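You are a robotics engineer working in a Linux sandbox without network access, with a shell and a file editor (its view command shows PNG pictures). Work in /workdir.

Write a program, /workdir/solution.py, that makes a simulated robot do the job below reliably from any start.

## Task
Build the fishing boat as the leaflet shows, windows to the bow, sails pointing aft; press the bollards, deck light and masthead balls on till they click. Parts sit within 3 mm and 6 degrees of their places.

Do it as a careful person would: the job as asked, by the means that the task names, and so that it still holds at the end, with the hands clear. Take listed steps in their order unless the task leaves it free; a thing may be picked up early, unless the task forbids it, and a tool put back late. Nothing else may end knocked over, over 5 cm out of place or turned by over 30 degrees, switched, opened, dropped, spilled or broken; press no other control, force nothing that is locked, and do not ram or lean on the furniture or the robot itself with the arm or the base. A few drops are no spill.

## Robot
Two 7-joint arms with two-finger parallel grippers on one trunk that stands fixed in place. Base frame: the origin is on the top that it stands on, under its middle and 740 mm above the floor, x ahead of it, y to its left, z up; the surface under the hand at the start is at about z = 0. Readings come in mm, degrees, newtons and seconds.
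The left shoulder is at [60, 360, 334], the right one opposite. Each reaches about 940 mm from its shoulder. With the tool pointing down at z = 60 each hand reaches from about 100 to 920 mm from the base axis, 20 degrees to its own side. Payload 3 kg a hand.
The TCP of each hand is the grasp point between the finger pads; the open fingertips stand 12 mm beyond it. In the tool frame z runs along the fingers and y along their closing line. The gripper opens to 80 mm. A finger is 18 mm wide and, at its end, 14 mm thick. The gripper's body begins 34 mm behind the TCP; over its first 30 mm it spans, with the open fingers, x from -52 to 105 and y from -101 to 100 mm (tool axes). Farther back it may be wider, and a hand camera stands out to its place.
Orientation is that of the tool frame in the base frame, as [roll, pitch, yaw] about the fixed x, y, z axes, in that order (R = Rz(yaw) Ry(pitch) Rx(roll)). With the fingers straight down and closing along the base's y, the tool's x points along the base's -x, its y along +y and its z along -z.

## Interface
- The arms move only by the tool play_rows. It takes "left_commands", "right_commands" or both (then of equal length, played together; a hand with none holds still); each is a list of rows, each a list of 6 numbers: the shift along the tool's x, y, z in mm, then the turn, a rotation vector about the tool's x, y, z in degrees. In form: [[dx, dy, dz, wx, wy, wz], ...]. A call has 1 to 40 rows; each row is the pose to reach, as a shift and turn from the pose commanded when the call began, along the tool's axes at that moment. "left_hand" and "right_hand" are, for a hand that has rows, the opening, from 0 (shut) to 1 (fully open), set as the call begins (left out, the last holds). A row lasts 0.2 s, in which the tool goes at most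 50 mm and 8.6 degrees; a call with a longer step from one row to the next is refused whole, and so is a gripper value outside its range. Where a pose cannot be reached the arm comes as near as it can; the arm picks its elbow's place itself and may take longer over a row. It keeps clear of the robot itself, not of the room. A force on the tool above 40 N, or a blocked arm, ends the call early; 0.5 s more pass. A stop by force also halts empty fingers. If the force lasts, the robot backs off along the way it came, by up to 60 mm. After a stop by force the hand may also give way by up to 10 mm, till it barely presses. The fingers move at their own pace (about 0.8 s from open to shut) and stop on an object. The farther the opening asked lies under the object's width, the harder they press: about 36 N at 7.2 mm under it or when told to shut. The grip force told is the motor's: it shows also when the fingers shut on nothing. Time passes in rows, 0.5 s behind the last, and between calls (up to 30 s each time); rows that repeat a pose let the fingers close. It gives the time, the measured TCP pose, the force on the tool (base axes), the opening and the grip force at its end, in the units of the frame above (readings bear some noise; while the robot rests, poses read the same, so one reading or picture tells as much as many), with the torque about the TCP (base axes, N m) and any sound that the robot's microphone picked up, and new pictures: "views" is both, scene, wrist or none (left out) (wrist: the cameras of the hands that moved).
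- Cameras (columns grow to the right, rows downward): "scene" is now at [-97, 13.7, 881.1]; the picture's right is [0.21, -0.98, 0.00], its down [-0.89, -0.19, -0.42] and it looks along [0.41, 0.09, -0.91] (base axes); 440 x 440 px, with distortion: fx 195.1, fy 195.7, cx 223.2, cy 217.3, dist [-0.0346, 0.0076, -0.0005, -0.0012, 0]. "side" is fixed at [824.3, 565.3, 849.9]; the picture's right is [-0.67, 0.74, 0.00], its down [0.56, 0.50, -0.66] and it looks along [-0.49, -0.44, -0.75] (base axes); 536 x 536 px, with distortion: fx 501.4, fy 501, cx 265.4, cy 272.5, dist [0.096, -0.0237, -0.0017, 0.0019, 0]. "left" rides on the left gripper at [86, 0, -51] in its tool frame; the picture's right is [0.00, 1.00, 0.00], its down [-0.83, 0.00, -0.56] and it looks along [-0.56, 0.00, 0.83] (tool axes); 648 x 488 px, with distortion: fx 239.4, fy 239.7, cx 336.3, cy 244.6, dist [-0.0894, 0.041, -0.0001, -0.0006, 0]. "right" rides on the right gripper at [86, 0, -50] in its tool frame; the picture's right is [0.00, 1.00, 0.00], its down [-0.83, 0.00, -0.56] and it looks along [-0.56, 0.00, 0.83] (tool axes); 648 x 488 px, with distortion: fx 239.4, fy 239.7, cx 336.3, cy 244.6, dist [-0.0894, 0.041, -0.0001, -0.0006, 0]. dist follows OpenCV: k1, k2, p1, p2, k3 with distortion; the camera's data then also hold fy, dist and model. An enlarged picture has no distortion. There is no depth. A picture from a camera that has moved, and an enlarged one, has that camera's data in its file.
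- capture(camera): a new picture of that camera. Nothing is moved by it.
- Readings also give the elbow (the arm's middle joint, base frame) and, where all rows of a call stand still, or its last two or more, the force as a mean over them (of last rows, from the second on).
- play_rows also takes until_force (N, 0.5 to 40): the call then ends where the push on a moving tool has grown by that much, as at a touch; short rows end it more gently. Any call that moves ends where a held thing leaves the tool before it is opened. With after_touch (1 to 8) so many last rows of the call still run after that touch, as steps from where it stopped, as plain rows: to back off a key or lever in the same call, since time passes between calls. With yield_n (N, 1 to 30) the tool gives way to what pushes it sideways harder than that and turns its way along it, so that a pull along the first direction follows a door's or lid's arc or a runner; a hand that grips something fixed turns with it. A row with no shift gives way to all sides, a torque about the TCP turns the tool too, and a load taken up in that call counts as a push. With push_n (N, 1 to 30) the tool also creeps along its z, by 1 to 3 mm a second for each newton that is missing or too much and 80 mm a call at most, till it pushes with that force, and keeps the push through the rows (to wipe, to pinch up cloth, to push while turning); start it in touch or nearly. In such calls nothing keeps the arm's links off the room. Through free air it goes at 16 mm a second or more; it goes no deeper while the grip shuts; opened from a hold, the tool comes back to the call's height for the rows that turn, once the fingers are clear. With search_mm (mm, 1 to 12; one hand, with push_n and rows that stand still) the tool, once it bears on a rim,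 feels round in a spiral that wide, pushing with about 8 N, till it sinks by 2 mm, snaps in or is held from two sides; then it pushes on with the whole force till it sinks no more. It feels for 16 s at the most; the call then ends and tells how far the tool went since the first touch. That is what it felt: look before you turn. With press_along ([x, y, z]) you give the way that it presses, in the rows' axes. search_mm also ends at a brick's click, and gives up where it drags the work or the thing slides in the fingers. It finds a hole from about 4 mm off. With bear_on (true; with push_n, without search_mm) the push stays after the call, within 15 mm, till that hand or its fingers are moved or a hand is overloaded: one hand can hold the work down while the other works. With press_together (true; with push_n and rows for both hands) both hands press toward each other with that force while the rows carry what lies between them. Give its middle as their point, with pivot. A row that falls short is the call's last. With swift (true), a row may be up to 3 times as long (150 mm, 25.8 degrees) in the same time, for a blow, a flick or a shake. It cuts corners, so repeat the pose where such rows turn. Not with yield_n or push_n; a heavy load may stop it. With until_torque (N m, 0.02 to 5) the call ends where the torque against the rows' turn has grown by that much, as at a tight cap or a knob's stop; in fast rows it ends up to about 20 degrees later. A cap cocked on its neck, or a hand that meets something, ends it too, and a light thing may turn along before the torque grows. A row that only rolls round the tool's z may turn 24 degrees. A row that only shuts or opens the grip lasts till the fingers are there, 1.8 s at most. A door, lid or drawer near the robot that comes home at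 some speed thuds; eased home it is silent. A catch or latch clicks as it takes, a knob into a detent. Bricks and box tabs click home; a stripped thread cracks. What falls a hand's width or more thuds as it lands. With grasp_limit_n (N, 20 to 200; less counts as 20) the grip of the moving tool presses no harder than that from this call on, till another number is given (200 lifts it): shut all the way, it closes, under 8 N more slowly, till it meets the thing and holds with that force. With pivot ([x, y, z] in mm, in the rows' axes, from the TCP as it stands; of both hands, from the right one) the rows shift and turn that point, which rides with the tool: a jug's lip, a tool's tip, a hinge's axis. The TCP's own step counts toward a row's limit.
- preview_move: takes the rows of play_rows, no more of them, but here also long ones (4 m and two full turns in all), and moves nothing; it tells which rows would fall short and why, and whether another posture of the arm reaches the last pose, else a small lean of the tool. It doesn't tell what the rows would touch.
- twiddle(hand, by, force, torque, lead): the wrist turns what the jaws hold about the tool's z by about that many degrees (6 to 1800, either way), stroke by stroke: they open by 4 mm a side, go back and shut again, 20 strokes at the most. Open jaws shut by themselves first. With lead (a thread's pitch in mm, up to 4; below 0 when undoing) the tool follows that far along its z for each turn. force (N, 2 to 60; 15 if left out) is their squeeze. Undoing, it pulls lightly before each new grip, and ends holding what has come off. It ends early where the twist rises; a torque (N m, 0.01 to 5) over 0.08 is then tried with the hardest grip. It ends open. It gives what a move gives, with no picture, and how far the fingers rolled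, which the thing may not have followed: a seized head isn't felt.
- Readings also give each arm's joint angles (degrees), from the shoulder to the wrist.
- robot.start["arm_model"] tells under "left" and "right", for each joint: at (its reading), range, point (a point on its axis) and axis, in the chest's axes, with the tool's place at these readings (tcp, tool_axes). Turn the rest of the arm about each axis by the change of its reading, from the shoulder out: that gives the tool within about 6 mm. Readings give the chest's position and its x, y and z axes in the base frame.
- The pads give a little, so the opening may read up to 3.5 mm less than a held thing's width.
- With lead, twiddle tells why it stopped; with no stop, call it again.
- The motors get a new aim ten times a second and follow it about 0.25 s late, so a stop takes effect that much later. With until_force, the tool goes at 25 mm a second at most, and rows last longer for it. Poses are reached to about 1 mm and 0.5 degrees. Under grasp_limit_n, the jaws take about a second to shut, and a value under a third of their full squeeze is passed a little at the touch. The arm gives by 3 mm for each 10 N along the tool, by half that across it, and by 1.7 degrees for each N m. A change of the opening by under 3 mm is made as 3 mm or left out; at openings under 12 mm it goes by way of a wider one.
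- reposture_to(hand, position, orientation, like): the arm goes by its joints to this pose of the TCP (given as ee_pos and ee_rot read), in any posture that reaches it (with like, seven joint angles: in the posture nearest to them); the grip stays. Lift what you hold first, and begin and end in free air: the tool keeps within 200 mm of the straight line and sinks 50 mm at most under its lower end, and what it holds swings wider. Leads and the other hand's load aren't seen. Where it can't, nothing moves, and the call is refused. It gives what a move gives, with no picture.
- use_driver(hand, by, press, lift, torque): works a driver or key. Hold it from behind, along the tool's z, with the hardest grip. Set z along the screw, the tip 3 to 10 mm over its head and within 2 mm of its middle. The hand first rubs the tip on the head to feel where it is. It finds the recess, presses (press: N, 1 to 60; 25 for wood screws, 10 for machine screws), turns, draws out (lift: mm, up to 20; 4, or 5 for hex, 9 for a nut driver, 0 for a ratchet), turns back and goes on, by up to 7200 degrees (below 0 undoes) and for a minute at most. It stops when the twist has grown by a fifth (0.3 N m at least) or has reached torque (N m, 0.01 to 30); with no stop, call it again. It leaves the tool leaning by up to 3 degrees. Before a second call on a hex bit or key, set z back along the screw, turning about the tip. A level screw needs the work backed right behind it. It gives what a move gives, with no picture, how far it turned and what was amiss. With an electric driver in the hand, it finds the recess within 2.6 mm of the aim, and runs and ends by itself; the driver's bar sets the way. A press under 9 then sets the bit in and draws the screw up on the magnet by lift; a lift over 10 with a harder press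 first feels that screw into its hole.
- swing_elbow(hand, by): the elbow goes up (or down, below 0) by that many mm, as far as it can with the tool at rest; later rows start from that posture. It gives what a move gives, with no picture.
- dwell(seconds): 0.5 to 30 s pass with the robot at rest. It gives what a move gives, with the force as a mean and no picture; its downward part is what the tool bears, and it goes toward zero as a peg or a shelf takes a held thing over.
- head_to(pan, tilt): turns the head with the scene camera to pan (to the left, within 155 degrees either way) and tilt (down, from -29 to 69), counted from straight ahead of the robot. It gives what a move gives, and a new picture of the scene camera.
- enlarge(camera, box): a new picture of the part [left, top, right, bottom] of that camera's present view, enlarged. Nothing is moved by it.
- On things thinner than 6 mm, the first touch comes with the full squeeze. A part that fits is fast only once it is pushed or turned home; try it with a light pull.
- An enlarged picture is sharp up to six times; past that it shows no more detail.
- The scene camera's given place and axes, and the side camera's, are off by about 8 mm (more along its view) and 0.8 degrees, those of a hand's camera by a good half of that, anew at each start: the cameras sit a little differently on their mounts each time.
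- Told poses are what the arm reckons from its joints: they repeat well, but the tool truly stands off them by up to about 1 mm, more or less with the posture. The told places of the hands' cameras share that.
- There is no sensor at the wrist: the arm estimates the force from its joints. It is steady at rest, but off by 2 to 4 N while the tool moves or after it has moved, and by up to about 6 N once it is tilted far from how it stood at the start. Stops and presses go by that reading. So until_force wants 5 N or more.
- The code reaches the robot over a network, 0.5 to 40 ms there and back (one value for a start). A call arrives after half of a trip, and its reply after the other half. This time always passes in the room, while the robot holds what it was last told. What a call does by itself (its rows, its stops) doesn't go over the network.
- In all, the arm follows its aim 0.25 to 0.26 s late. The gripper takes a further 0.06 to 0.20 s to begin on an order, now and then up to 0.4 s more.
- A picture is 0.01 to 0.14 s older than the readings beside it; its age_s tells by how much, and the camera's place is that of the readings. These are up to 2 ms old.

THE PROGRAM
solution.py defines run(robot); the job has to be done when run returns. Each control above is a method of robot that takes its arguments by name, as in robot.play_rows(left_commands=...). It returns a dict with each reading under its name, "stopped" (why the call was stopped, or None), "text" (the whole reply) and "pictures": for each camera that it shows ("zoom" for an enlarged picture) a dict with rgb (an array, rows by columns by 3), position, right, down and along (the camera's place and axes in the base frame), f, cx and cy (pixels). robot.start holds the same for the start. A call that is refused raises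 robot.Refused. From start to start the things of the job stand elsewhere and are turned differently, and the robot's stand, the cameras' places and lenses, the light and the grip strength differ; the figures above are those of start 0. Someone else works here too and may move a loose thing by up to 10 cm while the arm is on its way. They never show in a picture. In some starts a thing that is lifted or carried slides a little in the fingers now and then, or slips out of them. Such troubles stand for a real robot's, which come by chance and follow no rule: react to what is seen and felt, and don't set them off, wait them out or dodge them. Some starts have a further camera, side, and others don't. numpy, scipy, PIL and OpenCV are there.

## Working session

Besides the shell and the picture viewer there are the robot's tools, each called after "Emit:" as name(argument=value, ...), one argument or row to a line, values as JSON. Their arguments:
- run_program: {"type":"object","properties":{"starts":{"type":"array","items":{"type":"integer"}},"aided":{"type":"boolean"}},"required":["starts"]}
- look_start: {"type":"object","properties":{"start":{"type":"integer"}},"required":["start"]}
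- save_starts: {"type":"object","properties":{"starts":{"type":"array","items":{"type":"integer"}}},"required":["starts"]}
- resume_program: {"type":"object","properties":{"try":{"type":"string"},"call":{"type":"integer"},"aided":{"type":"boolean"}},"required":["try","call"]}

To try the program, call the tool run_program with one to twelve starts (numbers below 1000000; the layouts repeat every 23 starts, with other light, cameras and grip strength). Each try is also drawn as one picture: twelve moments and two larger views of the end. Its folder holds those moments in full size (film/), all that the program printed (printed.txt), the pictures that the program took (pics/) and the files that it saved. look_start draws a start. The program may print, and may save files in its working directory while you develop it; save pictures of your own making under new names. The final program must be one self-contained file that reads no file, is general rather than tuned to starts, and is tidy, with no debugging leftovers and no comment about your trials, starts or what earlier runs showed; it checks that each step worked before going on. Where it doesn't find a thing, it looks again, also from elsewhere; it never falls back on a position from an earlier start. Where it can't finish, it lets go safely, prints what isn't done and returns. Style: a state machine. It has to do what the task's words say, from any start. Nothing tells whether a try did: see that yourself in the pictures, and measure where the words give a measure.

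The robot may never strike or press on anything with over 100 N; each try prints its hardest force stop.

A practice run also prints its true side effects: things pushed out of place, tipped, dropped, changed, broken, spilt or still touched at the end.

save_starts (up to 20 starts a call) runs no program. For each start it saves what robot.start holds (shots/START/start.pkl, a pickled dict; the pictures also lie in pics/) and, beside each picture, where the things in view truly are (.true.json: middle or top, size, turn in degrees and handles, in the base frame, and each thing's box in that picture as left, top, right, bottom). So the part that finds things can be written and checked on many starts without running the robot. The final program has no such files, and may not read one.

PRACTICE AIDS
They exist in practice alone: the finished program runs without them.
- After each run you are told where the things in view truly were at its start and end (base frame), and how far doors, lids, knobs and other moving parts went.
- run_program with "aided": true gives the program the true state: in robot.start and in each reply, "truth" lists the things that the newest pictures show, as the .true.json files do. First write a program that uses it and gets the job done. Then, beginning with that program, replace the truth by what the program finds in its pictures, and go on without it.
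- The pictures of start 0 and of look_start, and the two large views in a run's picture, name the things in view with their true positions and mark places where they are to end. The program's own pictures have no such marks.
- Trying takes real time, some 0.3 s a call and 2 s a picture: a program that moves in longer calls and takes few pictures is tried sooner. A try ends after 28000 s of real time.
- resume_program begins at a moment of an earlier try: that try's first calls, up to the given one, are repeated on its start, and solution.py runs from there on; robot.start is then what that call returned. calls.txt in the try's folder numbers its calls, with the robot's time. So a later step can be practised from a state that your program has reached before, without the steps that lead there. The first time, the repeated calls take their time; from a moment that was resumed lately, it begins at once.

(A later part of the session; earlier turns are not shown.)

```bash
cd /workdir; cat src/i_scout.py
```

```text
# ---------------------------------------------------------------- finding things

ON_TABLE = (3, 3, 0, 0, 0, 4)       # how freely a fit may move a thing that rests on the table
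RAKE = 1.4                          # about how many degrees a mast leans aft under its sail


@dataclass
class Sighting:
    """A pose found in a picture, with how well the colours (cover) and the edges (share) agree."""

    kind: Kind
    pose: np.ndarray
    cover: float
    share: float

    @property
    def score(self):
        return self.cover + self.share

    @property
    def credible(self):
        return self.cover > 0.4 and self.share > 0.3 and self.score > 0.95


def settle(view, kind, matches, tries=3):
    """Fits the edges for the best few colour matches that differ in their turn; the best Sighting."""
    sightings, taken = [], []
    for cover, pose in matches:
        if cover < max(0.25, matches[0][0] - 0.2) or len(taken) == tries:
            break
        if all(np.linalg.norm(spin_of(inverse(other) @ pose)) > 25 for other in taken):
            taken.append(pose)
            upright_round = not kind.period and lean_of(pose) % 180 < 1
            spread = np.multiply(ON_TABLE, [1, 1, 1, 1, 1, not upright_round])
            pose, share = refine([view], kind.shape, pose, spread, about=kind.shape.middle)
            sightings.append(Sighting(kind, pose, cover, share))
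    return max(sightings, key=lambda sighting: sighting.score, default=Sighting(kind, matches[0][1], 0.0, 0.0))


def ringed(view, sighting):
    """How much of what the picture shows close round a sighting is bare table."""
    shape, middle = sighting.kind.shape, carry(sighting.pose, sighting.kind.shape.middle)
    rim = view.ground(view.project(carry(sighting.pose, shape.corners)), middle[2]) - middle
    ways = circle(1, 0, count=48)
    ring = middle + ways * ((rim @ ways.T).max(0)[:, None] + 3)
    ring = ring[view.shows(ring, view.screens, 3)]
    return (view.sample(view.mask("table"), ring).sum() + 1) / (len(ring) + 2)


def coverage(views, kind, pose):
    """How much of what the pictures would show of a part in that pose has its colours."""
    points, coloured = carry(pose, kind.shape.surface(2.5)), []
    for view in views:
        coloured += list(view.sample(view.mask(*kind.colours), points[view.shows(points, view.screens, 0.5)]))
    return sum(coloured) / (len(coloured) + 5)


def facing(views, kind, pose):
    """Above 0 where the pictures show a part's windows as in that pose, below 0 where they show it end for end."""
    vote = 0.0
    for view, (middle, normal), way in itertools.product(views, kind.windows, (1, -1)):
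        placed = pose @ frame(yaw=90 - 90 * way)
        points = carry(placed, middle + np.cross(normal, grid(*[(-2, 2)] * 3)))
        frontal = max(unit(view.eye - points[0]) @ placed[:3, :3] @ normal - 0.15, 0)
        walled = view.sample(view.mask(kind.colours[0]), points)
        vote += way * frontal * np.mean(view.shows(points, view.screens, 1) * (1 - 2 * walled))
    return vote


def faced(views, part, pose):
    """The pose, turned end for end if the part's windows say so; in doubt, the way that it was known to stand."""
    known = 0 if part.pose is None else 0.1 * pose[:3, 0] @ part.pose[:3, 0]
    return pose @ frame(yaw=180) if part.kind.windows and facing(views, part.kind, pose) + known < 0 else pose


def examine(view, kind, point, reach, tumbled=False):
    """The best Sighting of a part of that kind whose middle is seen about where the point is."""
    best, pixel = None, view.project(point)
    for rest, period in kind.rests if tumbled else kind.rests[:1 + kind.topples]:
        at = view.ground(pixel, carry(rest, kind.shape.middle)[2]) * [1, 1, 0]
        poses = [frame(at, yaw) @ rest for yaw in np.arange(0, period or 1, 6)]
        sighting = settle(view, kind, sweep(view, kind.shape, kind.colours, poses, reach), 4)
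        if best is None or sighting.score > best.score + 0.12:
            best = sighting
        if best.score > 1.7:
            break
    return best


class Scout:
    """Keeps the world up to date from the cameras' pictures."""

    def __init__(self, robot, world):
        self.robot, self.world = robot, world
        self.axes = np.arange(-100.0, 900, 10), np.arange(-850.0, 850, 10)
        self.cells = grid(*self.axes, [0.0])
        self.seen = np.zeros(len(self.cells), bool)     # cells of the table that a camera has had in free view
        self.bare = np.zeros(len(self.cells), bool)     # those that showed the table's own colour
        self.searched = np.zeros(len(self.cells), bool)     # those that a hand's camera has seen from near by
        self.strangers = []                             # spots that were looked at closely and are no part
        self.tumbled = set()                            # the kinds of parts that may lie any way up
        self.head_correction = np.eye(4)

    def balanced(self, view, green=TABLE_GREEN):
        """Balances a wide picture by the table in it."""
        some = self.cells[::7][self.world.on_table(self.cells[::7], 80)]
        some = some[view.shows(some, self.world.screens(), 10)]
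        return view.balance(np.median(view.sample(view.rgb, some), 0) if len(some) > 25 else green)

    def head_view(self, picture):
        view = View(picture, self.head_correction)
        view.robot = [self.world.beads(arm) for arm in self.world.arms]
        return self.balanced(view)

    def head_zoom(self):
        """The table as the head sees it, enlarged."""
        whole = View(self.robot.start["pictures"]["scene"])
        (near, right), (far, left) = self.world.table
        pixels = whole.project(grid([near + 100, far], [right - 40, left + 40], [0.0]))
        size = whole.size * min(1, np.max(np.ptp(pixels, axis=0) / whole.size))
        corner = np.clip((pixels.min(0) + pixels.max(0) - size) / 2, 0, whole.size - size)
        box = np.r_[corner, corner + size].round().astype(int).tolist()
        return self.head_view(self.robot.enlarge(camera="scene", box=box)["pictures"]["zoom"])

    def measure_table(self, view, reach):
        """Moves the table's far, left and right edges to where its colour ends, if that shows in the picture."""
        table, screens = self.world.table, self.world.screens()
        for corner, axis in ((1, 0), (1, 1), (0, 1)):
            across = table[corner, axis] + (2 * corner - 1) * span(reach, 2)
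            along = np.arange(table[0, 1 - axis] + 100, table[1, 1 - axis] - 30, 15)
            points = grid(along, across, [0.0])[:, [1 - axis, axis, 2]].reshape(len(along), -1, 3)
            green = view.sample(view.mask("table"), points) & view.frames(points, 3)
            green = ndimage.binary_opening(green, np.ones((1, 10)))
            last = len(across) - 1 - green[:, ::-1].argmax(1)
            lines = np.flatnonzero(last < len(across) - 5)
            lines = lines[view.shows(points[lines, last[lines] + 4], screens, 6)]
            ends = across[last[lines]]
            alike = np.abs(ends[:, None] - ends) < 7
            if len(ends) and alike.sum(1).max() >= 7:
                table[corner, axis] = np.median(ends[alike[alike.sum(1).argmax()]])

    def find_furniture(self, view):
        """Finds the hull, the leaflet and the rack anywhere on the table; tells whether all three were there."""
        world = self.world
        middle = np.r_[world.table.mean(0), 0]
        for thing, yaws in ((world.hull, span(177, 6)), (world.leaflet, span(40, 4)), (world.rack, span(177, 6))):
            known = [other for other in (world.hull, world.leaflet) if other.pose is not None and other is not thing]
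            view.screens = [(other.shape, other.pose) for other in known]
            at = middle
            for reach in (500, 40):
                matches = sweep(view, thing.shape, thing.kind.colours, [frame(at, yaw) for yaw in yaws], reach)
                at = matches[0][1][:3, 3]
            sighting = settle(view, thing.kind, matches)
            if not sighting.credible:
                return False
            thing.put(sighting.pose)
        world.rack.put(max((world.rack.pose @ frame(yaw=yaw) for yaw in (0, 180)), key=self.rack_likeness(view)))
        return True

    def rack_likeness(self, view):
        """A measure of how well the rack, with what it holds, agrees with the picture in a given pose."""
        riders = self.world.riders(self.world.rack)

        def likeness(pose):
            on_rack = [np.eye(4), *(rider.local for rider in riders[1:])]
            return fit([(view, rider.shape) for rider in riders],
                       lambda x: [inverse(view.pose) @ pose @ nudge(x) @ local for local in on_rack],
                       (3, 3, 1e-3, 1e-3, 1e-3, 2), (3, 2))[1]

        return likeness

    def realign(self, view, hull):
        """Takes the hull's pose as a hand's camera has measured it, and corrects the head's findings by that."""
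        error = (hull[:3, 3] - self.world.hull.pose[:3, 3]) * [1, 1, 0]
        view.pose = shifted(view.pose, error)
        self.head_correction = inverse(view.told) @ view.pose
        self.world.hull.put(hull)
        self.world.table += error[:2]
        for thing in (self.world.rack, self.world.leaflet):
            thing.put(shifted(thing.pose, error))

    def track(self, view, thing):
        """Measures one of the large things anew. None: too little of it is in view; else whether it was there."""
        view.screens = self.world.screens([thing])
        points = carry(thing.pose, Sight(view, thing.shape, inverse(view.pose) @ thing.pose).points)
        if len(points) < 100 or np.sqrt(np.linalg.eigvalsh(np.cov(points[:, :2].T))[0]) < 18:
            return None
        before = refine([view], thing.shape, thing.pose, np.zeros(6), (2,))[1]
        pose = search(view, thing.shape, [thing.pose @ frame(yaw=yaw) for yaw in span(2, 1)],
                      grid(span(14, 2), span(14, 2), [0.0]))
        pose, share = refine([view], thing.shape, pose, ON_TABLE, (4, 3, 2))
        evidence = share * len(points)
        if share > max(0.45, before + 0.1) and (evidence > 0.8 * thing.evidence or (share > 0.65 and evidence > 250)):
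            thing.put(pose)
            thing.evidence = evidence
        thing.evidence = max(thing.evidence, before * len(points))
        return max(share, before) > 0.3

    def note_bare(self, view):
        """Notes which cells the picture shows bare; returns those that it shows from well above."""
        rays = self.cells - view.eye
        shown = np.flatnonzero(np.linalg.norm(rays[:, :2], axis=1) < -1.2 * rays[:, 2])
        shown = shown[view.shows(self.cells[shown], self.world.screens(self.world.clutter), 6)]
        self.seen[shown] = True
        self.bare[shown] |= view.sample(view.mask("table"), self.cells[shown])
        return shown

    def next_target(self, hints):
        """The point of the table that is most worth a look, or None once all of it has been searched.

        hints: (point, how far round it a missing part may well be).
        """
        world = self.world
        left = np.flatnonzero(~self.searched & world.on_table(self.cells, 20) & (self.cells[:, 0] > 0))
        left = left[~screened(4000 * UP, self.cells[left], world.screens(), 8)]
        if not len(left):
            return None
        worth = np.zeros(len(self.cells))
        for point, reach in hints:
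            worth[left] += reach ** -2 / (1 + (np.linalg.norm(self.cells[left] - point * [1, 1, 0], axis=1) / reach) ** 4)
        worth *= np.where(self.bare, 1, 5)
        worth = ndimage.gaussian_filter(worth.reshape(len(self.axes[0]), -1), 7).ravel()
        target = self.cells[left[worth[left].argmax()]]
        self.searched |= np.linalg.norm(self.cells - target, axis=1) < 45
        return target

    def start_over(self):
        """Forgets where it has looked."""
        self.searched[:] = False
        self.strangers = []

    def map_clutter(self):
        """Takes what covers the table and is nothing known for an obstacle, and trusts the rest to be free."""
        world = self.world
        covered = np.flatnonzero(self.seen & ~self.bare & world.on_table(self.cells, 15))
        covered = covered[~screened(4000 * UP, self.cells[covered], world.screens(world.clutter), 22)]
        image = np.isin(np.arange(len(self.cells)), covered).reshape(len(self.axes[0]), -1)
        labels, count = ndimage.label(ndimage.binary_opening(image, np.ones((3, 3))))
        world.clutter = []
        for label in range(1, count + 1):
            points = (self.cells[labels.ravel() == label, None, :2] + grid([-8, 8], [-8, 8])).reshape(-1, 2)
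            outline = cv2.convexHull(points.astype(np.float32))[:, 0]
            world.clutter.append(fixture([prism(outline, 0, min(110.0, 1.5 * np.ptp(points, axis=0).max()))]))
        world.unknown = 0.0

    def loose(self, hand=None):
        """The parts that are not on the rack, on the boat or in that hand."""
        return [part for part in self.world.parts.values()
                if part.parent is None and (hand is None or part is not hand.load)]

    def forget_moved(self, view, hand):
        """Forgets the place of a loose part where the picture shows the bare table instead."""
        for part in self.loose(hand):
            if part.pose is not None and np.linalg.norm(part.pose[:3, 3] - view.eye) < 450:
                points = carry(part.pose, (part.shape.corners + part.shape.middle) / 2)
                shown = view.shows(points, self.world.screens([part]), 3)
                if shown.mean() > 0.7 and view.sample(view.mask("table"), points[shown]).mean() > 0.8:
                    part.local = None

    def spots(self, view):
        """Patches of a part's size that are neither table nor anything known, the largest first: (point, radius)."""
        foreign = ~view.mask("table")[::2, ::2]
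        where = np.argwhere(foreign)
        points = view.ground(2.0 * where[:, ::-1])
        rays = points - view.eye
        asked = (np.linalg.norm(rays[:, :2], axis=1) < -1.6 * rays[:, 2]) & self.world.on_table(points, 8)
        asked[asked] = view.shows(points[asked], self.world.screens(), 3.5)
        foreign[tuple(where.T)] = asked
        labels, count = ndimage.label(ndimage.binary_dilation(foreign))
        found = []
        for label in range(1, count + 1):
            pixels = 2.0 * np.argwhere(foreign & (labels == label))[:, ::-1]
            points = view.ground(pixels, 12.0)
            point = (points.min(0) + points.max(0)) / 2
            pixel = 2 * (point - view.eye) @ view.pose[:3, 2] / view.focal[0]
            breadth = pixel + 4 * np.sqrt(abs(np.linalg.eigvalsh(np.cov(points[:, :2].T, bias=True))[0]))
            radius = np.linalg.norm(points - point, axis=1).max()
            if len(points) * pixel ** 2 > 45 and breadth > 7 and radius < 95 and view.within(pixels, 6).all():
                found.append((point, radius))
        return sorted(found, key=lambda spot: -spot[1])

    def identify(self, hand, point, radius):
        """Looks closely at a spot, and notes the part that lies there; tells whether there was one."""
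        view = hand.look(point, 1.1 * radius + 12)
        view.screens = self.world.screens([*self.loose(hand), *self.world.clutter])
        around = point + grid(span(radius + 2, 1), span(radius + 2, 1), [0.0])
        around = around[view.shows(around, self.world.screens(self.world.clutter))]
        sightings = [examine(view, kind, point, 6 + max(0.4 * kind.shape.radius, radius - 0.7 * kind.shape.radius),
                             kind in self.tumbled)
                     for kind in dict.fromkeys(part.kind for part in self.loose(hand))
                     if view.sample(view.mask(kind.colours[0]), around).sum() > 25]
        best = max(sightings, key=lambda sighting: sighting.score, default=None)
        if best is None or not best.credible or ringed(view, best) < 0.6:
            return False

        def doubt(part):
            """It is the part known to lie there, else a missing one, else the nearest, which has been moved."""
            return 12 if part.pose is None else gap(part.pose, best.pose)

        part = min((part for part in self.loose(hand) if part.kind is best.kind), key=doubt)
        if doubt(part) < 140:
            part.put(faced([view], part, best.pose))
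        return doubt(part) < 140

    def wide(self, hand):
        view = self.balanced(hand.look(), hand.green)
        hand.green = view.green
        return view

    def scan(self, hand, view=None):
        """Takes in what a hand's camera shows; tells whether the hull and the rack still stand where they stood."""
        world = self.world
        view = view or self.wide(hand)
        steady = [self.track(view, thing) for thing in (world.hull, world.rack, world.leaflet)]
        if False in steady[:2]:
            return False
        self.measure_table(view, 40)
        self.forget_moved(view, hand)
        tried = list(self.strangers)
        spots = self.spots(view)
        while spots:
            point, radius = spots.pop(0)
            if all(np.linalg.norm(point - other) + abs(radius - size) > 8 + size / 4 for other, size in tried):
                tried.append((point, radius))
                if not self.identify(hand, point, radius):
                    self.strangers.append((point, radius))
                elif radius > 20:
                    spots = self.spots(view)
        shown = self.note_bare(view)
        self.searched[shown] |= self.bare[shown]
        return True

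    def close_view(self, hand, part, margin=8.0):
        """An enlarged picture of a part, with everything else as screens."""
        view = hand.look(carry(part.pose, part.shape.corners), margin)
        view.screens = self.world.screens([part, *self.world.clutter])
        return view

    def find_again(self, hand, part):
        """Measures a part from close by; returns the view, or None, forgetting its place, if it isn't there."""
        view = self.close_view(hand, part, 16)
        if part.parent is None:
            sighting = examine(view, part.kind, carry(part.pose, part.shape.middle), 12, part.kind in self.tumbled)
            pose, found = faced([view], part, sighting.pose), sighting.credible
        else:
            turns_ = [part.pose @ frame(yaw=yaw) for yaw in span(24 if part.kind.period else 0, 3)]
            pose = search(view, part.shape, turns_, grid(span(4, 0.5), span(4, 0.5), [0.0]))
            pose, share = refine([view], part.shape, pose, (1, 1, 0.3, 1, 1, 3 if part.kind.period else 0))
            found = share > 0.35
        if not found:
            part.local = part.parent = None
            return None
        part.put(pose, part.parent)
        return view

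    @staticmethod
    def triangulate(views, part, pose):
        """A part's pose, height included, from views at several distances; None if the last shows it gone."""
        turn = 3 if part.kind.period or lean_of(pose) > 45 else 0
        lean = 0.05 if part.parent is None else 1.0
        pose, _ = refine(views, part.shape, pose, (1.5, 1.5, 1, lean, lean, turn), (8, 5, 3, 2, 2), part.shape.middle)
        hidden = len(Sight(views[-1], part.shape, inverse(views[-1].pose) @ pose).points) < 30
        share = refine(views[-1:], part.shape, pose, (0.7, 0.7, 0.7, 0, 0, 0), (8, 4, 2))[1]
        return pose if hidden or share > 0.25 else None

    def measure_grip(self, hand, pressed=False):
        """Looks at the held part, since it may have sagged or swung between the pads, or been pressed up.

        A small part that has slid towards the camera looks much as if it had sagged, which is far likelier.
        """
        view, part = self.close_view(hand, hand.load), hand.load
        shape, before = part.shape, part.pose
        pads = view.tool @ PAD_MIDDLE
        level = unit(np.cross(pads[:3, 1], UP))
        pads[:3, :3] = np.c_[level, pads[:3, 1], np.cross(level, pads[:3, 1])]
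        size, lever = min(shape.radius / 40, 1) ** 2, max(0.4, shape.radius / 45)
        swings, slides = span(20 * size, 1 / lever), grid(span(8 * size, 0.5), [0], span(5, 0.5) + (4.5 if pressed else -3))
        odds = 1 / (1 + 0.04 * np.hypot(np.hypot(slides[:, 0] / size, 0.5 * slides[:, 2]), lever * swings[:, None] / size))
        poses = [pads @ frame(rotation=spin([0, swing, 0])) @ inverse(pads) @ before for swing in swings]
        spread = (0.4 * size, 0.5, 0.4, 0.5 * size, size, (0.01, 2, 0.5)[len(part.kind.widths) if part.kind.period else 0])
        fits = []
        for pose, widths in (before, (4, 3, 2)), (search(view, shape, poses, slides @ pads[:3, :3].T, odds), (6, 4, 3, 2)):
            x, share = fit([(view, shape)], lambda y: [inverse(view.pose) @ pads @ nudge(y) @ inverse(pads) @ pose],
                           spread, widths)
            fits.append((pads @ nudge(x) @ inverse(pads) @ pose, share))
        pose, share = fits[1] if fits[1][1] > max(fits[0][1] + 0.08, 0.4) else fits[0]
        hand.grip = inverse(pose) @ view.tool
        hand.stand(view.tool)
        return fits

    def measure_seat(self, hand, step, wide):
        """The pose in which the held part will sit, from the hull or from the part that is to carry it."""
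        world = self.world
        view = hand.look(carry(world.hull.pose, np.add(step.seat, step.slide * UP)), 0.6 * step.kind.shape.radius + 20)
        wide.screens = view.screens = world.screens([world.hull])
        hull, _ = refine([wide], HULL.shape, world.hull.pose, (2, 2, 1, 0.1, 0.1, 1), (3, 2, 2), step.seat)
        hull, _ = refine([view], HULL.shape, hull, (0.3, 0.3, 0, 0, 0, 0), (4, 3, 2))
        world.hull.put(hull)
        if step.on:
            carrier = world.parts[step.on]
            if step.kind is BALL:
                self.measure_lean(view, step.on)
            wide.screens = view.screens = world.screens([carrier])
            spread = (0.5, 0.5, 0.3, 0.1, 0.1, 2) if carrier.kind.period else (0.2, 0.2, 0.1, 0.7, 0.7, 0)
            carrier.put(refine([wide, view], carrier.shape, carrier.pose, spread, (10, 7, 5, 3, 2, 2))[0], world.hull)
        return world.seat(step)

    def measure_lean(self, view, mast):
        """Finds how far its sail's weight has pulled a mast aft, in the play of the socket."""
        world, sail = self.world, next(step for step in STEPS if step.on is mast and step.racked)
        bottom = sail.seat[2] - mast.seat[2]
        shape = rigged_mast_shape(bottom, bottom + sail.kind.shape.high[2])
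        view.screens = world.screens([world.parts[mast], world.parts[sail]])
        leans = grid(span(2.25, 0.75), span(2.25, 0.75), [0.0])
        poses = [world.hull.pose @ frame(mast.seat, rotation=spin(lean - [0, RAKE, 0])) for lean in leans]
        pose = search(view, shape, poses, grid(span(0.8, 0.4), span(0.8, 0.4), [0.0]),
                      1 / (1 + 0.04 * np.linalg.norm(leans, axis=1, keepdims=True)))
        pose, _ = refine([view], shape, pose, (0.3, 0.3, 0.1, 0.5, 0.5, 0), (5, 3, 2))
        world.parts[mast].put(pose, world.hull)
        world.parts[sail].put(pose @ frame(bottom * UP, yaw_of(world.parts[sail].local)), world.hull)

    def measure_fitted(self, views, step):
        """Fits a part on the boat to the pictures: in its seat, unless it clearly stands proud or turned."""
        part, kind = self.world.parts[step], step.kind
        seat = aligned(kind, self.world.seat(step), part.pose)
        yaws, heights = span(180 if kind.period == 360 else 0, 3), np.arange(0, min(step.slide, 25) + 2, 0.5)
        odds = 1 / (1 + np.hypot(0.01 * heights, np.minimum(0.004 * np.abs(yaws), 0.05)[:, None]))
        sightings = []
        for pose in seat, search(views[-1], kind.shape, [seat @ frame(yaw=yaw) for yaw in yaws],
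                                 np.outer(heights, UP), odds):
            pose, _ = refine(views, kind.shape, pose, (0.4, 0.4, 0.5, 0.4, 0.4, 2 if kind.period else 0))
            share = np.mean([refine([view], kind.shape, pose, (0.4, 0.4, 0.2, 0, 0, 0), (4, 2))[1] for view in views])
            sightings.append(Sighting(kind, pose, coverage(views, kind, pose), share))
        best = sightings[1] if sightings[1].score > sightings[0].score + 0.15 else sightings[0]
        part.put(faced(views, part, best.pose), self.world.hull)
        return best


def calibrate(hand, hull, hull_views, finger_views):
    """Finds how the hand's camera truly sits, from pictures of the hull and of the open fingers.

    Returns the hull's pose, or None if the pictures don't agree.
    """
    seen = []
    for view in hull_views:
        matches = sweep(view, HULL.shape, HULL.colours, [hull @ frame(yaw=yaw) for yaw in span(6, 2)], 40)
        pose = search(view, HULL.shape, [matches[0][1] @ frame(yaw=yaw) for yaw in span(2, 1)],
                      grid(span(10, 2), span(10, 2), span(8, 4)))
        seen.append(inverse(view.pose) @ refine([view], HULL.shape, pose, (5, 5, 5, 1, 1, 2))[0])
    start = hull_views[0].pose @ seen[0]
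    start = frame(start[:3, 3] * [1, 1, 0], yaw_of(start))

    def hulls(x):
        return [inverse(view.told @ nudge(x)) @ start @ nudge(x[6:]) for view in hull_views]

    def fingers(x):
        return [inverse(hand.mount @ nudge(x)) @ frame(x[12:15]) @ pose for pose in finger_poses(80 + x[15])]

    def misses(x):
        corners = HULL.shape.corners[::25]
        return np.concatenate([x / spread, *((carry(a, corners) - carry(b, corners)).ravel() for a, b in zip(hulls(x), seen))])

    spread = np.array([6, 6, 6, 1, 1, 1, 10, 10, 0.7, 0.1, 0.1, 3, 0.35, 0.35, 0.35, 0.4])
    x = least_squares(misses, np.zeros(len(spread)), loss="soft_l1").x
    for view in finger_views:
        view.robot = []
    pairs = [(view, HULL.shape) for view in hull_views] + [(view, FINGER) for view in finger_views for _ in range(2)]
    x, share = fit(pairs, lambda y: hulls(y) + fingers(y) * len(finger_views), spread, (6, 5, 4, 3, 2, 2), x)
    if share < 0.4:
        return None
    hand.correction, hand.mount = nudge(x), frame(-x[12:15]) @ hand.mount
    pose = start @ nudge(x[6:])
    return frame(pose[:3, 3] * [1, 1, 0], yaw_of(pose))
```

```bash
cd /workdir; cat dev/replay.py | head -70; ls runs/023_start3/pics | head -8
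```

```text
import sys,pickle,glob
sys.path.insert(0,'/workdir')
import build, cv2
from mont import mont
exec(compile(build.text(['/workdir/dev/tail.py']),'/workdir/dev/_all.py','exec')); open('/workdir/dev/_all.py','w').write(build.text(['/workdir/dev/tail.py']))
exec('def draw'+open('/workdir/dev/lib.py').read().split('def draw')[1])
def rundir(n):
    a,b=(str(n).split('_')+['*'])[:2]
    return glob.glob(f'/workdir/runs/{int(a):03d}_start{b}')[0]
@functools.cache
def picmap(n):
    files=sorted((f for f in glob.glob(rundir(n)+'/pics/*.png')),key=lambda f:int(f.split('/')[-1].split('_')[0]))
    first=[f for f in files if f.split('/')[-1].startswith('000_')]; files=[f for f in files if f not in first]
    ks=[c[0] for c in calls_of(n)[1:] if isinstance(c[3],dict) and c[3]['pictures']]
    return dict(zip(ks[::-1],files[::-1])) if len(files)>=len(ks) else dict(zip(ks,files))
def calls_of(n):
    f=open(rundir(n)+'/calls.pkl','rb'); out=[]
    while True:
        try: out.append(pickle.load(f))
        except EOFError: return out
def first_pic(n,c):
    import os
    f=f'{rundir(n)}/pics/000_{c}.png'
    return f if os.path.exists(f) else f'/workdir/shots/{rundir(n).split("start")[-1]}/pics/000_{c}.png'
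def with_pics(n,k,r):
    r=dict(r); r['pictures']={c:dict(p,rgb=cv2.imread(picmap(n)[k] if k else first_pic(n,c))[:,:,::-1].copy()) for c,p in r['pictures'].items()}; return r
class End(BaseException): pass
class Fake:
    offline=1
    class Refused(Exception): pass
    def __init__(s,n,upto=10**9):
        s.run=n; s.c=calls_of(n); s.i=0; s.start=with_pics(n,0,s.c[0][3]); s.upto=upto
    def __getattr__(s,name):
        def call(**k):
            s.i+=1
            if s.i>=len(s.c) or s.c[s.i][0]>s.upto: raise End('end of record')
            n,nm,kk,r=s.c[s.i]
            if nm!=name: raise End(f'diverged at {n}: {name} instead of {nm}')
            if isinstance(r,str): raise s.Refused(r)
            return with_pics(s.run,n,r)
        return call
def replay(n,upto=10**9):
    try: run(Fake(n,upto))
    except End as e: print(e)
    return B
if __name__=='__main__': replay(sys.argv[1],*map(int,sys.argv[2:]))
000_left.json
000_left.png
000_right.json
000_right.png
000_scene.json
000_scene.png
000_side.json
000_side.png
```

```bash
cd /workdir; head -30 runs/023_start3/log.txt | cut -c1-200; python3 - <<'E'
import json
for s in (3,7):
    r=[json.loads(l) for l in open(f'/workdir/runs/023_start{s}/snaps.jsonl')]
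    print(s,len(r),list(r[0].keys()))
    for x in r[::max(1,len(r)//6)]:
        print({k:(str(v)[:100]) for k,v in x.items() if k in('call','state','rack')})
E
sed -n 1,200p dev/tail.py | grep -n "def \|class " 
```

```text
[0] == look_round winch drum t=0
[0]   find: right 1 legs p1.0 to [  0. -45.   0. 105.   0. 120. -45.] tcp [ 274. -360.  672.] 0.0s
[2]   find: left 1 legs p1.0 to [  0. -45.   0. 105.   0. 120. -45.] tcp [274. 360. 672.] 0.0s
[5]   settle: hull (270.81 49.54 -0.00 | yaw -87.0 lean 0.0) cover 0.79 share 0.55 0.1s
[5]   settle: leaflet (519.87 74.70 -0.00 | yaw 3.1 lean 0.0) cover 0.81 share 0.82 0.0s
[5]   settle: rack (-179.43 -197.92 -0.00 | yaw 89.0 lean 0.0) cover 0.69 share 0.36 0.0s
[5] == calibrate winch drum t=7
[5]   find: right 1 legs p1.0 to [ 64.  -4.  -2. 140.   9.  48.  55.] tcp [266.  50. 225.] 0.0s
[9]   find: right 1 legs p1.0 to [ 50.  -4.  14. 139.  -5.  51. -33.] tcp [272.  44. 225.] 0.0s
[12]   find: right 1 legs p1.0 to [  61.   -8.    2.  148.   -0.   32. -177.] tcp [273.  54. 225.] 0.0s
[15]   calibrate: right (287.48 54.91 0.00 | yaw -89.8 lean 0.0) corr [-1.79, 1.47, 0.46] [-0.19, -0.45, 0.05] mount [86.74, -1.01, -50.3] 0.9s
[16]   track: hull True (287.48 54.91 0.00 | yaw -89.8 lean 0.0) 0.1s
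[16]   track: rack True (-162.75 -192.56 -0.00 | yaw 89.0 lean 0.0) 0.0s
[17]   examine: port bollard (456.51 -30.89 0.00 | yaw 0.0 lean 0.0) cover 0.36 share 0.18 0.0s
[17]   examine: wheelhouse (455.21 -50.18 -0.00 | yaw 26.1 lean 0.0) cover 0.89 share 0.70 0.1s
[17]   examine: deck light (429.18 -42.45 8.00 | yaw -156.1 lean 90.0) cover 0.49 share 0.31 0.1s
[17]   examine: mast collar (438.90 -42.47 0.00 | yaw 0.0 lean 0.0) cover 0.42 share 0.07 0.0s
[17]   ringed: 0.98 0.0s
[17]   identify: [458.7 -55.2  12. ] r42  0.5s
[18]   examine: cabin roof (93.36 -175.35 0.00 | yaw 60.9 lean 0.0) cover 0.88 share 0.83 0.1s
[18]   examine: red side lamp (81.98 -150.21 0.00 | yaw 0.0 lean 0.0) cover 0.49 share 0.19 0.0s
[18]   ringed: 0.98 0.0s
[18]   identify: [  98.9 -169.9   12. ] r38  0.3s
[19]   examine: teal fish load (428.16 -144.53 -0.00 | yaw -2.9 lean 0.0) cover 0.89 share 0.53 0.1s
[19]   examine: smokestack (422.20 -133.42 -0.00 | yaw -0.0 lean 0.0) cover 0.25 share 0.14 0.0s
[19]   ringed: 0.98 0.0s
[19]   identify: [ 429.  -146.6   12. ] r36  0.3s
[20]   examine: deckhouse (214.97 -317.40 0.00 | yaw 109.0 lean 0.0) cover 0.65 share 0.65 0.1s
[20]   ringed: 0.98 0.0s
[20]   identify: [ 218.1 -286.9   12. ] r35  0.3s
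3 20 ['things', 'table', 'clutter', 'hands', 'strangers', 'head', 'bare', 'done', 'call']
{'call': '47'}
{'call': '115'}
{'call': '161'}
{'call': '219'}
{'call': '276'}
{'call': '348'}
{'call': '438'}
7 11 ['things', 'table', 'clutter', 'hands', 'strangers', 'head', 'bare', 'done', 'call']
{'call': '69'}
{'call': '91'}
{'call': '149'}
{'call': '187'}
{'call': '221'}
{'call': '271'}
{'call': '296'}
{'call': '322'}
{'call': '352'}
{'call': '383'}
{'call': '400'}
8:def print(*a,**k):
12:class Rec:
13:    def __init__(s,robot):
17:    def _dump(s,name,k,r):
22:    def __getattr__(s,name):
24:        def call(**k):
40:def say(*a): print(f'[{REC.n}]',*a)
41:def pp(P): return 'None' if P is None else '(%.2f %.2f %.2f | yaw %.1f lean %.1f)'%(*P[:3,3],yaw_of(P),lean_of(P))
42:def kname(k):
44:def spy(owner,name,show):
46:    def w(*a,**k):
53:def sg(r): return f'{kname(r.kind)} {pp(r.pose)} cover {r.cover:.2f} share {r.share:.2f}'
59:def find_route(*a): return Router(*a).find()
63:def tr(r):
68:def _t(views,part,pose):
74:def _m(s,h,**k):
81:def snapshot(b):
87:def restore(W,d):
93:def state_of(b):
99:def look(h,*a,**k):
104:def watch_states():
107:        def make(name,fn):
108:            def w(b):
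123:def run(robot):
```

```bash
cd /workdir; cat dev/tail.py
```

```text
# ======== development harness
import pickle, time, traceback, json, sys
np.set_printoptions(precision=1,suppress=True,linewidth=220)
OPT=dict(stop=None)
_print=print
LOG=None
def print(*a,**k):
    if LOG is None: _print(*a,**k)
    else: _print(*a,file=LOG); LOG.flush()
NOTES=[]
class Rec:
    def __init__(s,robot):
        s._r=robot; s.Refused=robot.Refused; s.start=robot.start; s.n=0; s.t=robot.start['time']; s.truth=robot.start.get('truth')
        s.f=open('calls.pkl','wb') if not hasattr(type(robot),'offline') else None
        s._dump('start',{},robot.start)
    def _dump(s,name,k,r):
        if s.f is None: return
        if isinstance(r,dict):
            r=dict(r); r['pictures']={c:{a:b for a,b in p.items() if a!='rgb'} for c,p in r.get('pictures',{}).items()}
        pickle.dump((s.n,name,k,r),s.f); s.f.flush()
    def __getattr__(s,name):
        fn=getattr(s._r,name)
        def call(**k):
            s.n+=1
            try: r=fn(**k)
            except s.Refused as e:
                s._dump(name,k,str(e)); print(f'   [{s.n}] REFUSED',name,e); raise
            s._dump(name,k,r); s.t=r.get('time',s.t)
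            if r.get('truth'): s.truth=r['truth']
            if name=='play_rows':
                h='left' if 'left_commands' in k else 'right'
                o={a:b for a,b in k.items() if not a.endswith('commands')}; rows=k[h+'_commands']
                extra=[l for l in r['text'].split('\n') if not l.startswith(('left_','right_','time','chest','head pan','left joints','right joints','stops so far'))]
                print(f'   [{s.n}] {h[0]} rows{len(rows)}',np.array(rows[-1]),' '.join(f'{a}={np.round(b,2)}' for a,b in o.items()),'->',r[h+'_ee_pos'],'F',r[h+'_ft_force'],'w',r[h+'_grip_width'],r[h+'_grip_force'],' '.join(extra)[:330])
            elif r.get('stopped'): print(f'   [{s.n}] STOPPED',name,r['stopped'])
            return r
        return call
REC=None
def say(*a): print(f'[{REC.n}]',*a)
def pp(P): return 'None' if P is None else '(%.2f %.2f %.2f | yaw %.1f lean %.1f)'%(*P[:3,3],yaw_of(P),lean_of(P))
def kname(k):
    return next((s.name for s in STEPS if s.kind is k),None) or {id(HULL):'hull',id(RACK):'rack',id(LEAFLET):'leaflet'}.get(id(k),'?')
def spy(owner,name,show):
    fn=owner[name] if isinstance(owner,dict) else getattr(owner,name)
    def w(*a,**k):
        t0=time.process_time(); r=fn(*a,**k); m=show(r,*a,**k)
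        if m: say(f'  {name}:',m,'%.1fs'%(time.process_time()-t0))
        return r
    if isinstance(owner,dict): owner[name]=w
    else: setattr(owner,name,w)
G=globals()
def sg(r): return f'{kname(r.kind)} {pp(r.pose)} cover {r.cover:.2f} share {r.share:.2f}'
spy(G,'examine',lambda r,*a,**k:sg(r) if r.cover>0 else None)
spy(G,'ringed',lambda r,*a:f'{r:.2f}')
spy(G,'settle',lambda r,*a,**k:sg(r) if r.kind in(HULL,RACK,LEAFLET) else None)
spy(G,'calibrate',lambda r,h,*a:f'{h.name} {pp(r)} corr {np.round(h.correction[:3,3],2).tolist()} {np.round(spin_of(h.correction),2).tolist()} mount {np.round(h.mount[:3,3],2).tolist()}')
spy(Router,'find',lambda r,s:f'{s.arm.name} '+('NONE' if r is None else f'{len(r)} legs p{s.patience:.1f} to {np.round(s.ends[1])} tcp {np.round(s.tools[1][:3,3])}'))
def find_route(*a): return Router(*a).find()
spy(Scout,'track',lambda r,s,v,t:None if r is None else f'{kname(t.kind)} {r} {pp(t.pose)}')
spy(Scout,'identify',lambda r,s,h,p,rad:f'{p} r{rad:.0f} '+('' if r else 'STRANGER'))
spy(Scout,'next_target',lambda r,s,*a:f'{r} missing {[k.name for k,p in s.world.parts.items() if p.pose is None]}')
def tr(r):
    if r is None: return 'NONE'
    g=r.hold['grip']; return f'{"ASIDE "+kname(r.part.kind)+" " if r.targets.aside else ""}{r.pick.arm.name} cost {r.cost:.1f} (pick {r.pick.cost:.1f} place {r.place.cost:.1f}) w{r.hold["width"]:.0f}/{r.hold["opening"]:.0f} grip {g[:3,3]}{(six_of(inverse(g)@r.hold["stance"]).round().astype(int).tolist()) if r.targets.aside else ""} tilt {slant(g):.0f} slant {slant(r.pick.pose):.0f}/{slant(r.place.pose):.0f} q {np.round(r.pick.posture)} -> {np.round(r.place.posture)} z {r.place.pose[2,3]:.0f} idle {r.idle[0]:.0f}'
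spy(Planner,'transfer',lambda r,*a,**k:tr(r))
_tri=Scout.triangulate
def _t(views,part,pose):
    r=_tri(views,part,pose); say('  triangulate:',len(views),pp(r),'' if r is None else np.round((inverse(views[-1].tool)@r)[:3,3],2).tolist()); return r
Scout.triangulate=staticmethod(_t)
spy(Hand,'creep',lambda r,h,q:f'{r} q {np.round(h.world.postures[h.arm])} for {np.round(q)}')
spy(Scout,'find_again',lambda r,s,h,p:pp(p.pose))
_mg=Scout.measure_grip
def _m(s,h,**k):
    g=h.grip; t0=time.process_time(); r=_mg(s,h,**k); P=h.load.pose; Q=h.pose@inverse(g); pads=(h.pose@PAD_MIDDLE)[:3,3]; y=h.pose[:3,1]; x=unit(np.cross(y,UP)); A=np.c_[x,y,np.cross(x,y)]
    d=P@inverse(Q); G['MG']=six=np.r_[(carry(d,pads)-pads)@A,spin_of(d)@A]
    say('  measure_grip:',np.round(six,1).tolist(),'share',' '.join('%.2f'%f[1] for f in r or []),'part',pp(P),'%.1fs'%(time.process_time()-t0)); return r
Scout.measure_grip=_m
spy(Scout,'measure_seat',lambda r,s,*a:f'{pp(r)} hull {pp(s.world.hull.pose)}')
spy(Scout,'measure_fitted',lambda r,s,h,st:f'{len(h)} cover {r.cover:.2f} share {r.share:.2f} off {np.round(s.world.parts[st].local[:3,3]-st.seat,2).tolist()} {np.round(spin_of(s.world.parts[st].local),1).tolist()}')
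def snapshot(b):
    W=b.world; names={id(p):s.name for s,p in W.parts.items()}; names.update({id(W.hull):'hull',id(W.rack):'rack',id(W.leaflet):'leaflet'})
    L=lambda P:None if P is None else np.asarray(P).tolist()
    return dict(things={names[id(t)]:(L(t.local),names.get(id(t.parent))) for t in [W.hull,W.rack,W.leaflet,*W.parts.values()]},table=L(W.table),clutter=[L(c.shape.solids[0]) for c in W.clutter],
        hands={h.name:dict(correction=L(h.correction),mount=L(h.mount),green=L(h.green),q=L(W.postures[h.arm]),grip=L(h.grip),load=names.get(id(h.load))) for h in b.hands.values()},strangers=[(L(p),float(r)) for p,r in b.scout.strangers],head=L(b.scout.head_correction),bare=np.packbits(b.scout.bare).tobytes().hex(),
        done=[s.name for s in STEPS if s not in getattr(b,'todo',STEPS)],call=REC.n)
def restore(W,d):
    by={s.name:p for s,p in W.parts.items()}; by.update(hull=W.hull,rack=W.rack,leaflet=W.leaflet)
    for n,(P,par) in d['things'].items(): by[n].local=None if P is None else np.array(P); by[n].parent=by.get(par)
    W.table=np.array(d['table']); W.clutter=[fixture([np.array(c)]) for c in d['clutter']]; W.unknown=0.0
    return by
EV=None
def state_of(b):
    W=b.world; d=snapshot(b); d.pop('bare'); d['open']={a.name:W.openings[a] for a in W.arms}; d['hand']=b.hand and b.hand.name; d['step']=b.todo[0].name if b.todo else None
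    d['tumbled']=[kname(k) for k in b.scout.tumbled]
    if b.transfer: d['planned']=b.transfer.hold['grip'].copy(); d['part']=next(s.name for s,p in W.parts.items() if p is b.transfer.part)
    return d
_look=Hand.look
def look(h,*a,**k):
    v=_look(h,*a,**k); v.call=REC.n
    if EV: pickle.dump(dict(what='look',by=h.name,state=G.get('STATE'),green=v.green,caller=[f.name for f in traceback.extract_stack(limit=6)],**state_of(B)),EV); EV.flush()
    return v
Hand.look=look
def watch_states():
    for st in State:
        if st is State.DONE: continue
        def make(name,fn):
            def w(b):
                step=b.todo[0].name if getattr(b,'todo',None) else ''
                say('==',name,step,'t=%.0f'%REC.t); G['STATE']=name
                if name=='plan' and REC.f:
                    open('snaps.jsonl','a').write(json.dumps(snapshot(b))+'\n')
                    if not getattr(b,'shown',0):
                        b.shown=1
                        for s,p in b.world.parts.items(): print('     ',s.name,pp(p.pose))
                        print('      table',b.world.table.ravel(),'clutter',[(c.shape.low,c.shape.high) for c in b.world.clutter])
                if OPT['stop'] and OPT['stop'](name,step): return State.DONE
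                try: return fn(b)
                except Trouble as e: say('BLOCKED',e); NOTES.append(f'[{REC.n}] {name}: {e}'[:110]); raise
            return w
        setattr(Builder,st.name.lower(),make(st.name.lower(),getattr(Builder,st.name.lower())))
watch_states()
def run(robot):
    global REC,LOG,EV
    REC=Rec(robot); t0=time.time()
    if REC.f: LOG=open('log.txt','w'); EV=open('events.pkl','wb')
    b=G['B']=Builder(REC)
    try:
        if OPT.get('resume'):
            d=OPT['resume']; by=restore(b.world,d); REC.n=d['call']
            for h in b.hands.values():
                e=d['hands'][h.name]; h.correction,h.mount,h.green=(np.array(e[k]) for k in('correction','mount','green'))
                if e['load']: h.load,h.grip=by[e['load']],np.array(e['grip'])
            b.scout.strangers=[(np.array(p),r) for p,r in d['strangers']]; b.scout.head_correction=np.array(d['head']); b.uncalibrated=[]; b.scout.bare=np.unpackbits(np.frombuffer(bytes.fromhex(d['bare']),np.uint8))[:len(b.scout.bare)]>0; b.overview=b.scout.head_view(robot.start['pictures']['scene']) if 'scene' in robot.start['pictures'] else None
            b.todo=[s for s in STEPS if s.name not in d['done']]
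            b.run(State.PLAN)
        else: b.run()
    except Exception:
        if hasattr(type(robot),'offline'): raise
        print(traceback.format_exc()); NOTES.append('CRASH '+traceback.format_exc()[-300:])
    say('END sim %.0f real %.0f cpu %.0f'%(REC.t,time.time()-t0,time.process_time()))
    _print('left',len(b.todo),'real %.0f'%(time.time()-t0),'|',len(NOTES),'; '.join(NOTES[-4:]))
```

```bash
cd /workdir; cat > dev/t_furn.py <<'E'
exec(open('/workdir/dev/ev.py').read())
ims=[]; seen=set()
for run in runs(*A):
    F=Fake(run); 
    zs=[c for c in F.c[:12] if c[1]=='enlarge' and c[2].get('camera')=='scene']
    if not zs: continue
    c=zs[0]
    try: r=with_pics(run,c[0],c[3])
    except Exception as e: continue
    b=Builder(F); W=b.world
    for k in F.c[1:c[0]]:
        if isinstance(k[3],dict) and 'left_ee_pos' in k[3]: W.update(k[3]) if hasattr(W,'update') else None
    v=b.scout.head_view(r['pictures']['zoom'])
    t=time.time(); ok=b.scout.find_furniture(v)
    _print(run,ok,pp(W.rack.pose),pp(W.hull.pose),W.table.ravel(),'%.1f'%(time.time()-t))
    im=draw(v,[(t.shape,t.pose) for t in [W.hull,W.leaflet,*W.riders(W.rack)] if t.pose is not None],1.2); cv2.putText(im,run,(3,14),0,.5,(255,255,0),1); ims.append(im)
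sheet(ims[:6],3)
E
python3 dev/t_furn.py 23_3 23_7 23_4; cat src/f_world.py | sed -n 1,120p
```

```text
23_3 True (-179.43 -197.92 -0.00 | yaw 89.0 lean 0.0) (270.81 49.54 -0.00 | yaw -87.0 lean 0.0) [-100. -492.  728.  698.] 0.6
23_7 True (311.04 412.15 -0.00 | yaw -103.8 lean 0.0) (304.13 42.17 -0.00 | yaw -89.5 lean 0.0) [-100. -554.  772.  644.] 0.6
23_4 True (433.70 331.63 -0.00 | yaw -93.8 lean 0.0) (235.01 9.06 -0.00 | yaw -103.1 lean 0.0) [-100. -614.  778.  596.] 0.6

# ---------------------------------------------------------------- what stands in the arms' way

TRAVEL_ROOM = 20.0                                      # kept free round a travelling arm
LEVERS = np.array([11, 11, 8, 9, 4, 4, 1.8])            # about how many mm a degree of each joint moves the hand


@dataclass(eq=False)
class Thing:
    """Something in the scene. `local` is its pose on its parent, or None while its place is unknown."""

    kind: Kind
    local: np.ndarray = None
    parent: "Thing" = None
    evidence: float = 0.0       # how many edge points bore out its pose

    @property
    def shape(self):
        return self.kind.shape

    @property
    def pose(self):
        if self.parent is None or self.local is None:
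            return self.local
        return None if self.parent.pose is None else self.parent.pose @ self.local

    def put(self, pose, parent=None):
        self.local, self.parent = pose if parent is None else inverse(parent.pose) @ pose, parent


def fixture(solids, pose=np.eye(4)):
    return Thing(Kind(Shape(plain=solids, grain=5)), pose)


def separation(a, a_radii, b, b_radii):
    """The least gaps (n) between two sets of spheres whose centres are (n, i, 3) and (n or 1, j, 3)."""
    squares = np.sum(a ** 2, -1)[:, :, None] + np.sum(b ** 2, -1)[:, None] - 2 * a @ b.transpose(0, 2, 1)
    return (np.sqrt(np.maximum(squares, 0)) - a_radii[:, None] - b_radii).min((1, 2))


class World:
    """The robot, the room and the things on the table, as far as they are known."""

    def __init__(self, start):
        self.arms = [Arm(name, start) for name in ("right", "left")]
        self.postures, self.openings = {}, {}
        self.trails = {arm: [] for arm in self.arms}     # postures that each arm has lately passed through
        self.refused = {arm: [] for arm in self.arms}    # postures that have proved to be of no use
        head = np.asarray(start["pictures"]["scene"]["position"], float)
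        post = np.linspace(circle(22, 100, count=12), circle(40, head[2], head[0], head[1], count=12), 4)
        base = [lathe([(74, 0), (70, 70), (58, 140)]), block(165, 194, 0, 20, -72), block(150, 150, 0, 85, -55)]
        self.fixtures = [*(fixture(base, frame(arm.shoulder * [1, 1, 0])) for arm in self.arms),
                         fixture([lathe([(53, 0), (53, 36), (36, 86)]), block(168, 58, 85, 103, -11), post[:3]])]
        # What the robot takes for its own body, as upright columns: x, y, radius, top.
        self.columns = [(0, 0, 8, 600), *((arm.shoulder[0] - back, arm.shoulder[1], radius, top) for arm in self.arms
                                          for back, radius, top in ((0, 72.5, 135), (45, 72.5, 125), (0, 55, 240)))]
        self.head = fixture([post[2:], block(160, 160, head[2] - 80, head[2] + 80, head[0], head[1])])
        self.hull, self.rack, self.leaflet = Thing(HULL), Thing(RACK), Thing(LEAFLET)
        self.parts = {step: Thing(step.kind, frame(step.racked), self.rack) if step.racked else Thing(step.kind)
                      for step in STEPS}
        self.clutter = []
        self.table = np.array([[-100.0, -600.0], [750.0, 600.0]])    # its near right and far left corners
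        self.unknown = 230.0                                         # things not yet seen may stand this high

    def things(self, skip=()):
        every = [self.head, *self.fixtures, *self.clutter, self.hull, self.rack, self.leaflet, *self.parts.values()]
        return [thing for thing in every if thing not in skip and thing.pose is not None]

    def riders(self, thing):
        """The thing and all that it carries."""
        return [thing, *(rider for part in self.parts.values() if part.parent is thing for rider in self.riders(part))]

    def seat(self, step):
        """Where a step's part is to sit: on the hull, or on the part that carries it."""
        if step.on is None:
            return self.hull.pose @ frame(step.seat)
        return self.parts[step.on].pose @ frame(np.subtract(step.seat, step.on.seat))

    def other(self, arm):
        return self.arms[1 - self.arms.index(arm)]

    def on_table(self, points, inset=0.0):
        return np.all((points[..., :2] > self.table[0] + inset) & (points[..., :2] < self.table[1] - inset), -1)

    def screens(self, skip=()):
        """The things as (shape, pose)."""
        return [(thing.shape, thing.pose) for thing in self.things([self.head, *skip])]

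    @contextlib.contextmanager
    def supposing(self, places):
        """For a while, has the parts stand elsewhere: places is {part: (pose, parent)}."""
        before = {part: (part.local, part.parent) for part in places}
        for part, place in places.items():
            part.put(*place)
        try:
            yield
        finally:
            for part in places:
                part.local, part.parent = before[part]

    def beads(self, arm, with_hand=True):
        """An arm as it stands, as a screen."""
        spheres = arm.spheres[(arm.spheres["jaw"] == 0) & (with_hand | (arm.spheres["link"] < TOOL - 1))]
        return Beads(arm.centres(self.postures[arm], spheres)[0], spheres["radius"]), np.eye(4)

    def clearance(self, points, reach, skip=()):
        """The distance from each point to the nearest thing, up to the reach."""
        found = np.array(np.broadcast_to(reach, len(points)), float)
        around = (points - found[:, None]).T.copy(), (points + found[:, None]).T.copy()
        lowest, highest = around[0].min(1, initial=np.inf), around[1].max(1, initial=-np.inf)
        for thing in self.things(skip):
            pose = thing.pose
            middle, half = carry(pose, thing.shape.middle), np.abs(pose[:3, :3]) @ (thing.shape.high - thing.shape.middle)
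            if np.all((lowest < middle + half) & (highest > middle - half)):
                near = np.all((around[0] < (middle + half)[:, None]) & (around[1] > (middle - half)[:, None]), 0)
                found[near] = np.minimum(found[near], thing.shape.distance(carry(inverse(pose), points[near])))
        return found

    def room(self, centres, spheres, skip=(), enough=TRAVEL_ROOM):
        """The least gap that each set of spheres has to spare, up to `enough`; below 0 it is too near to something."""
```

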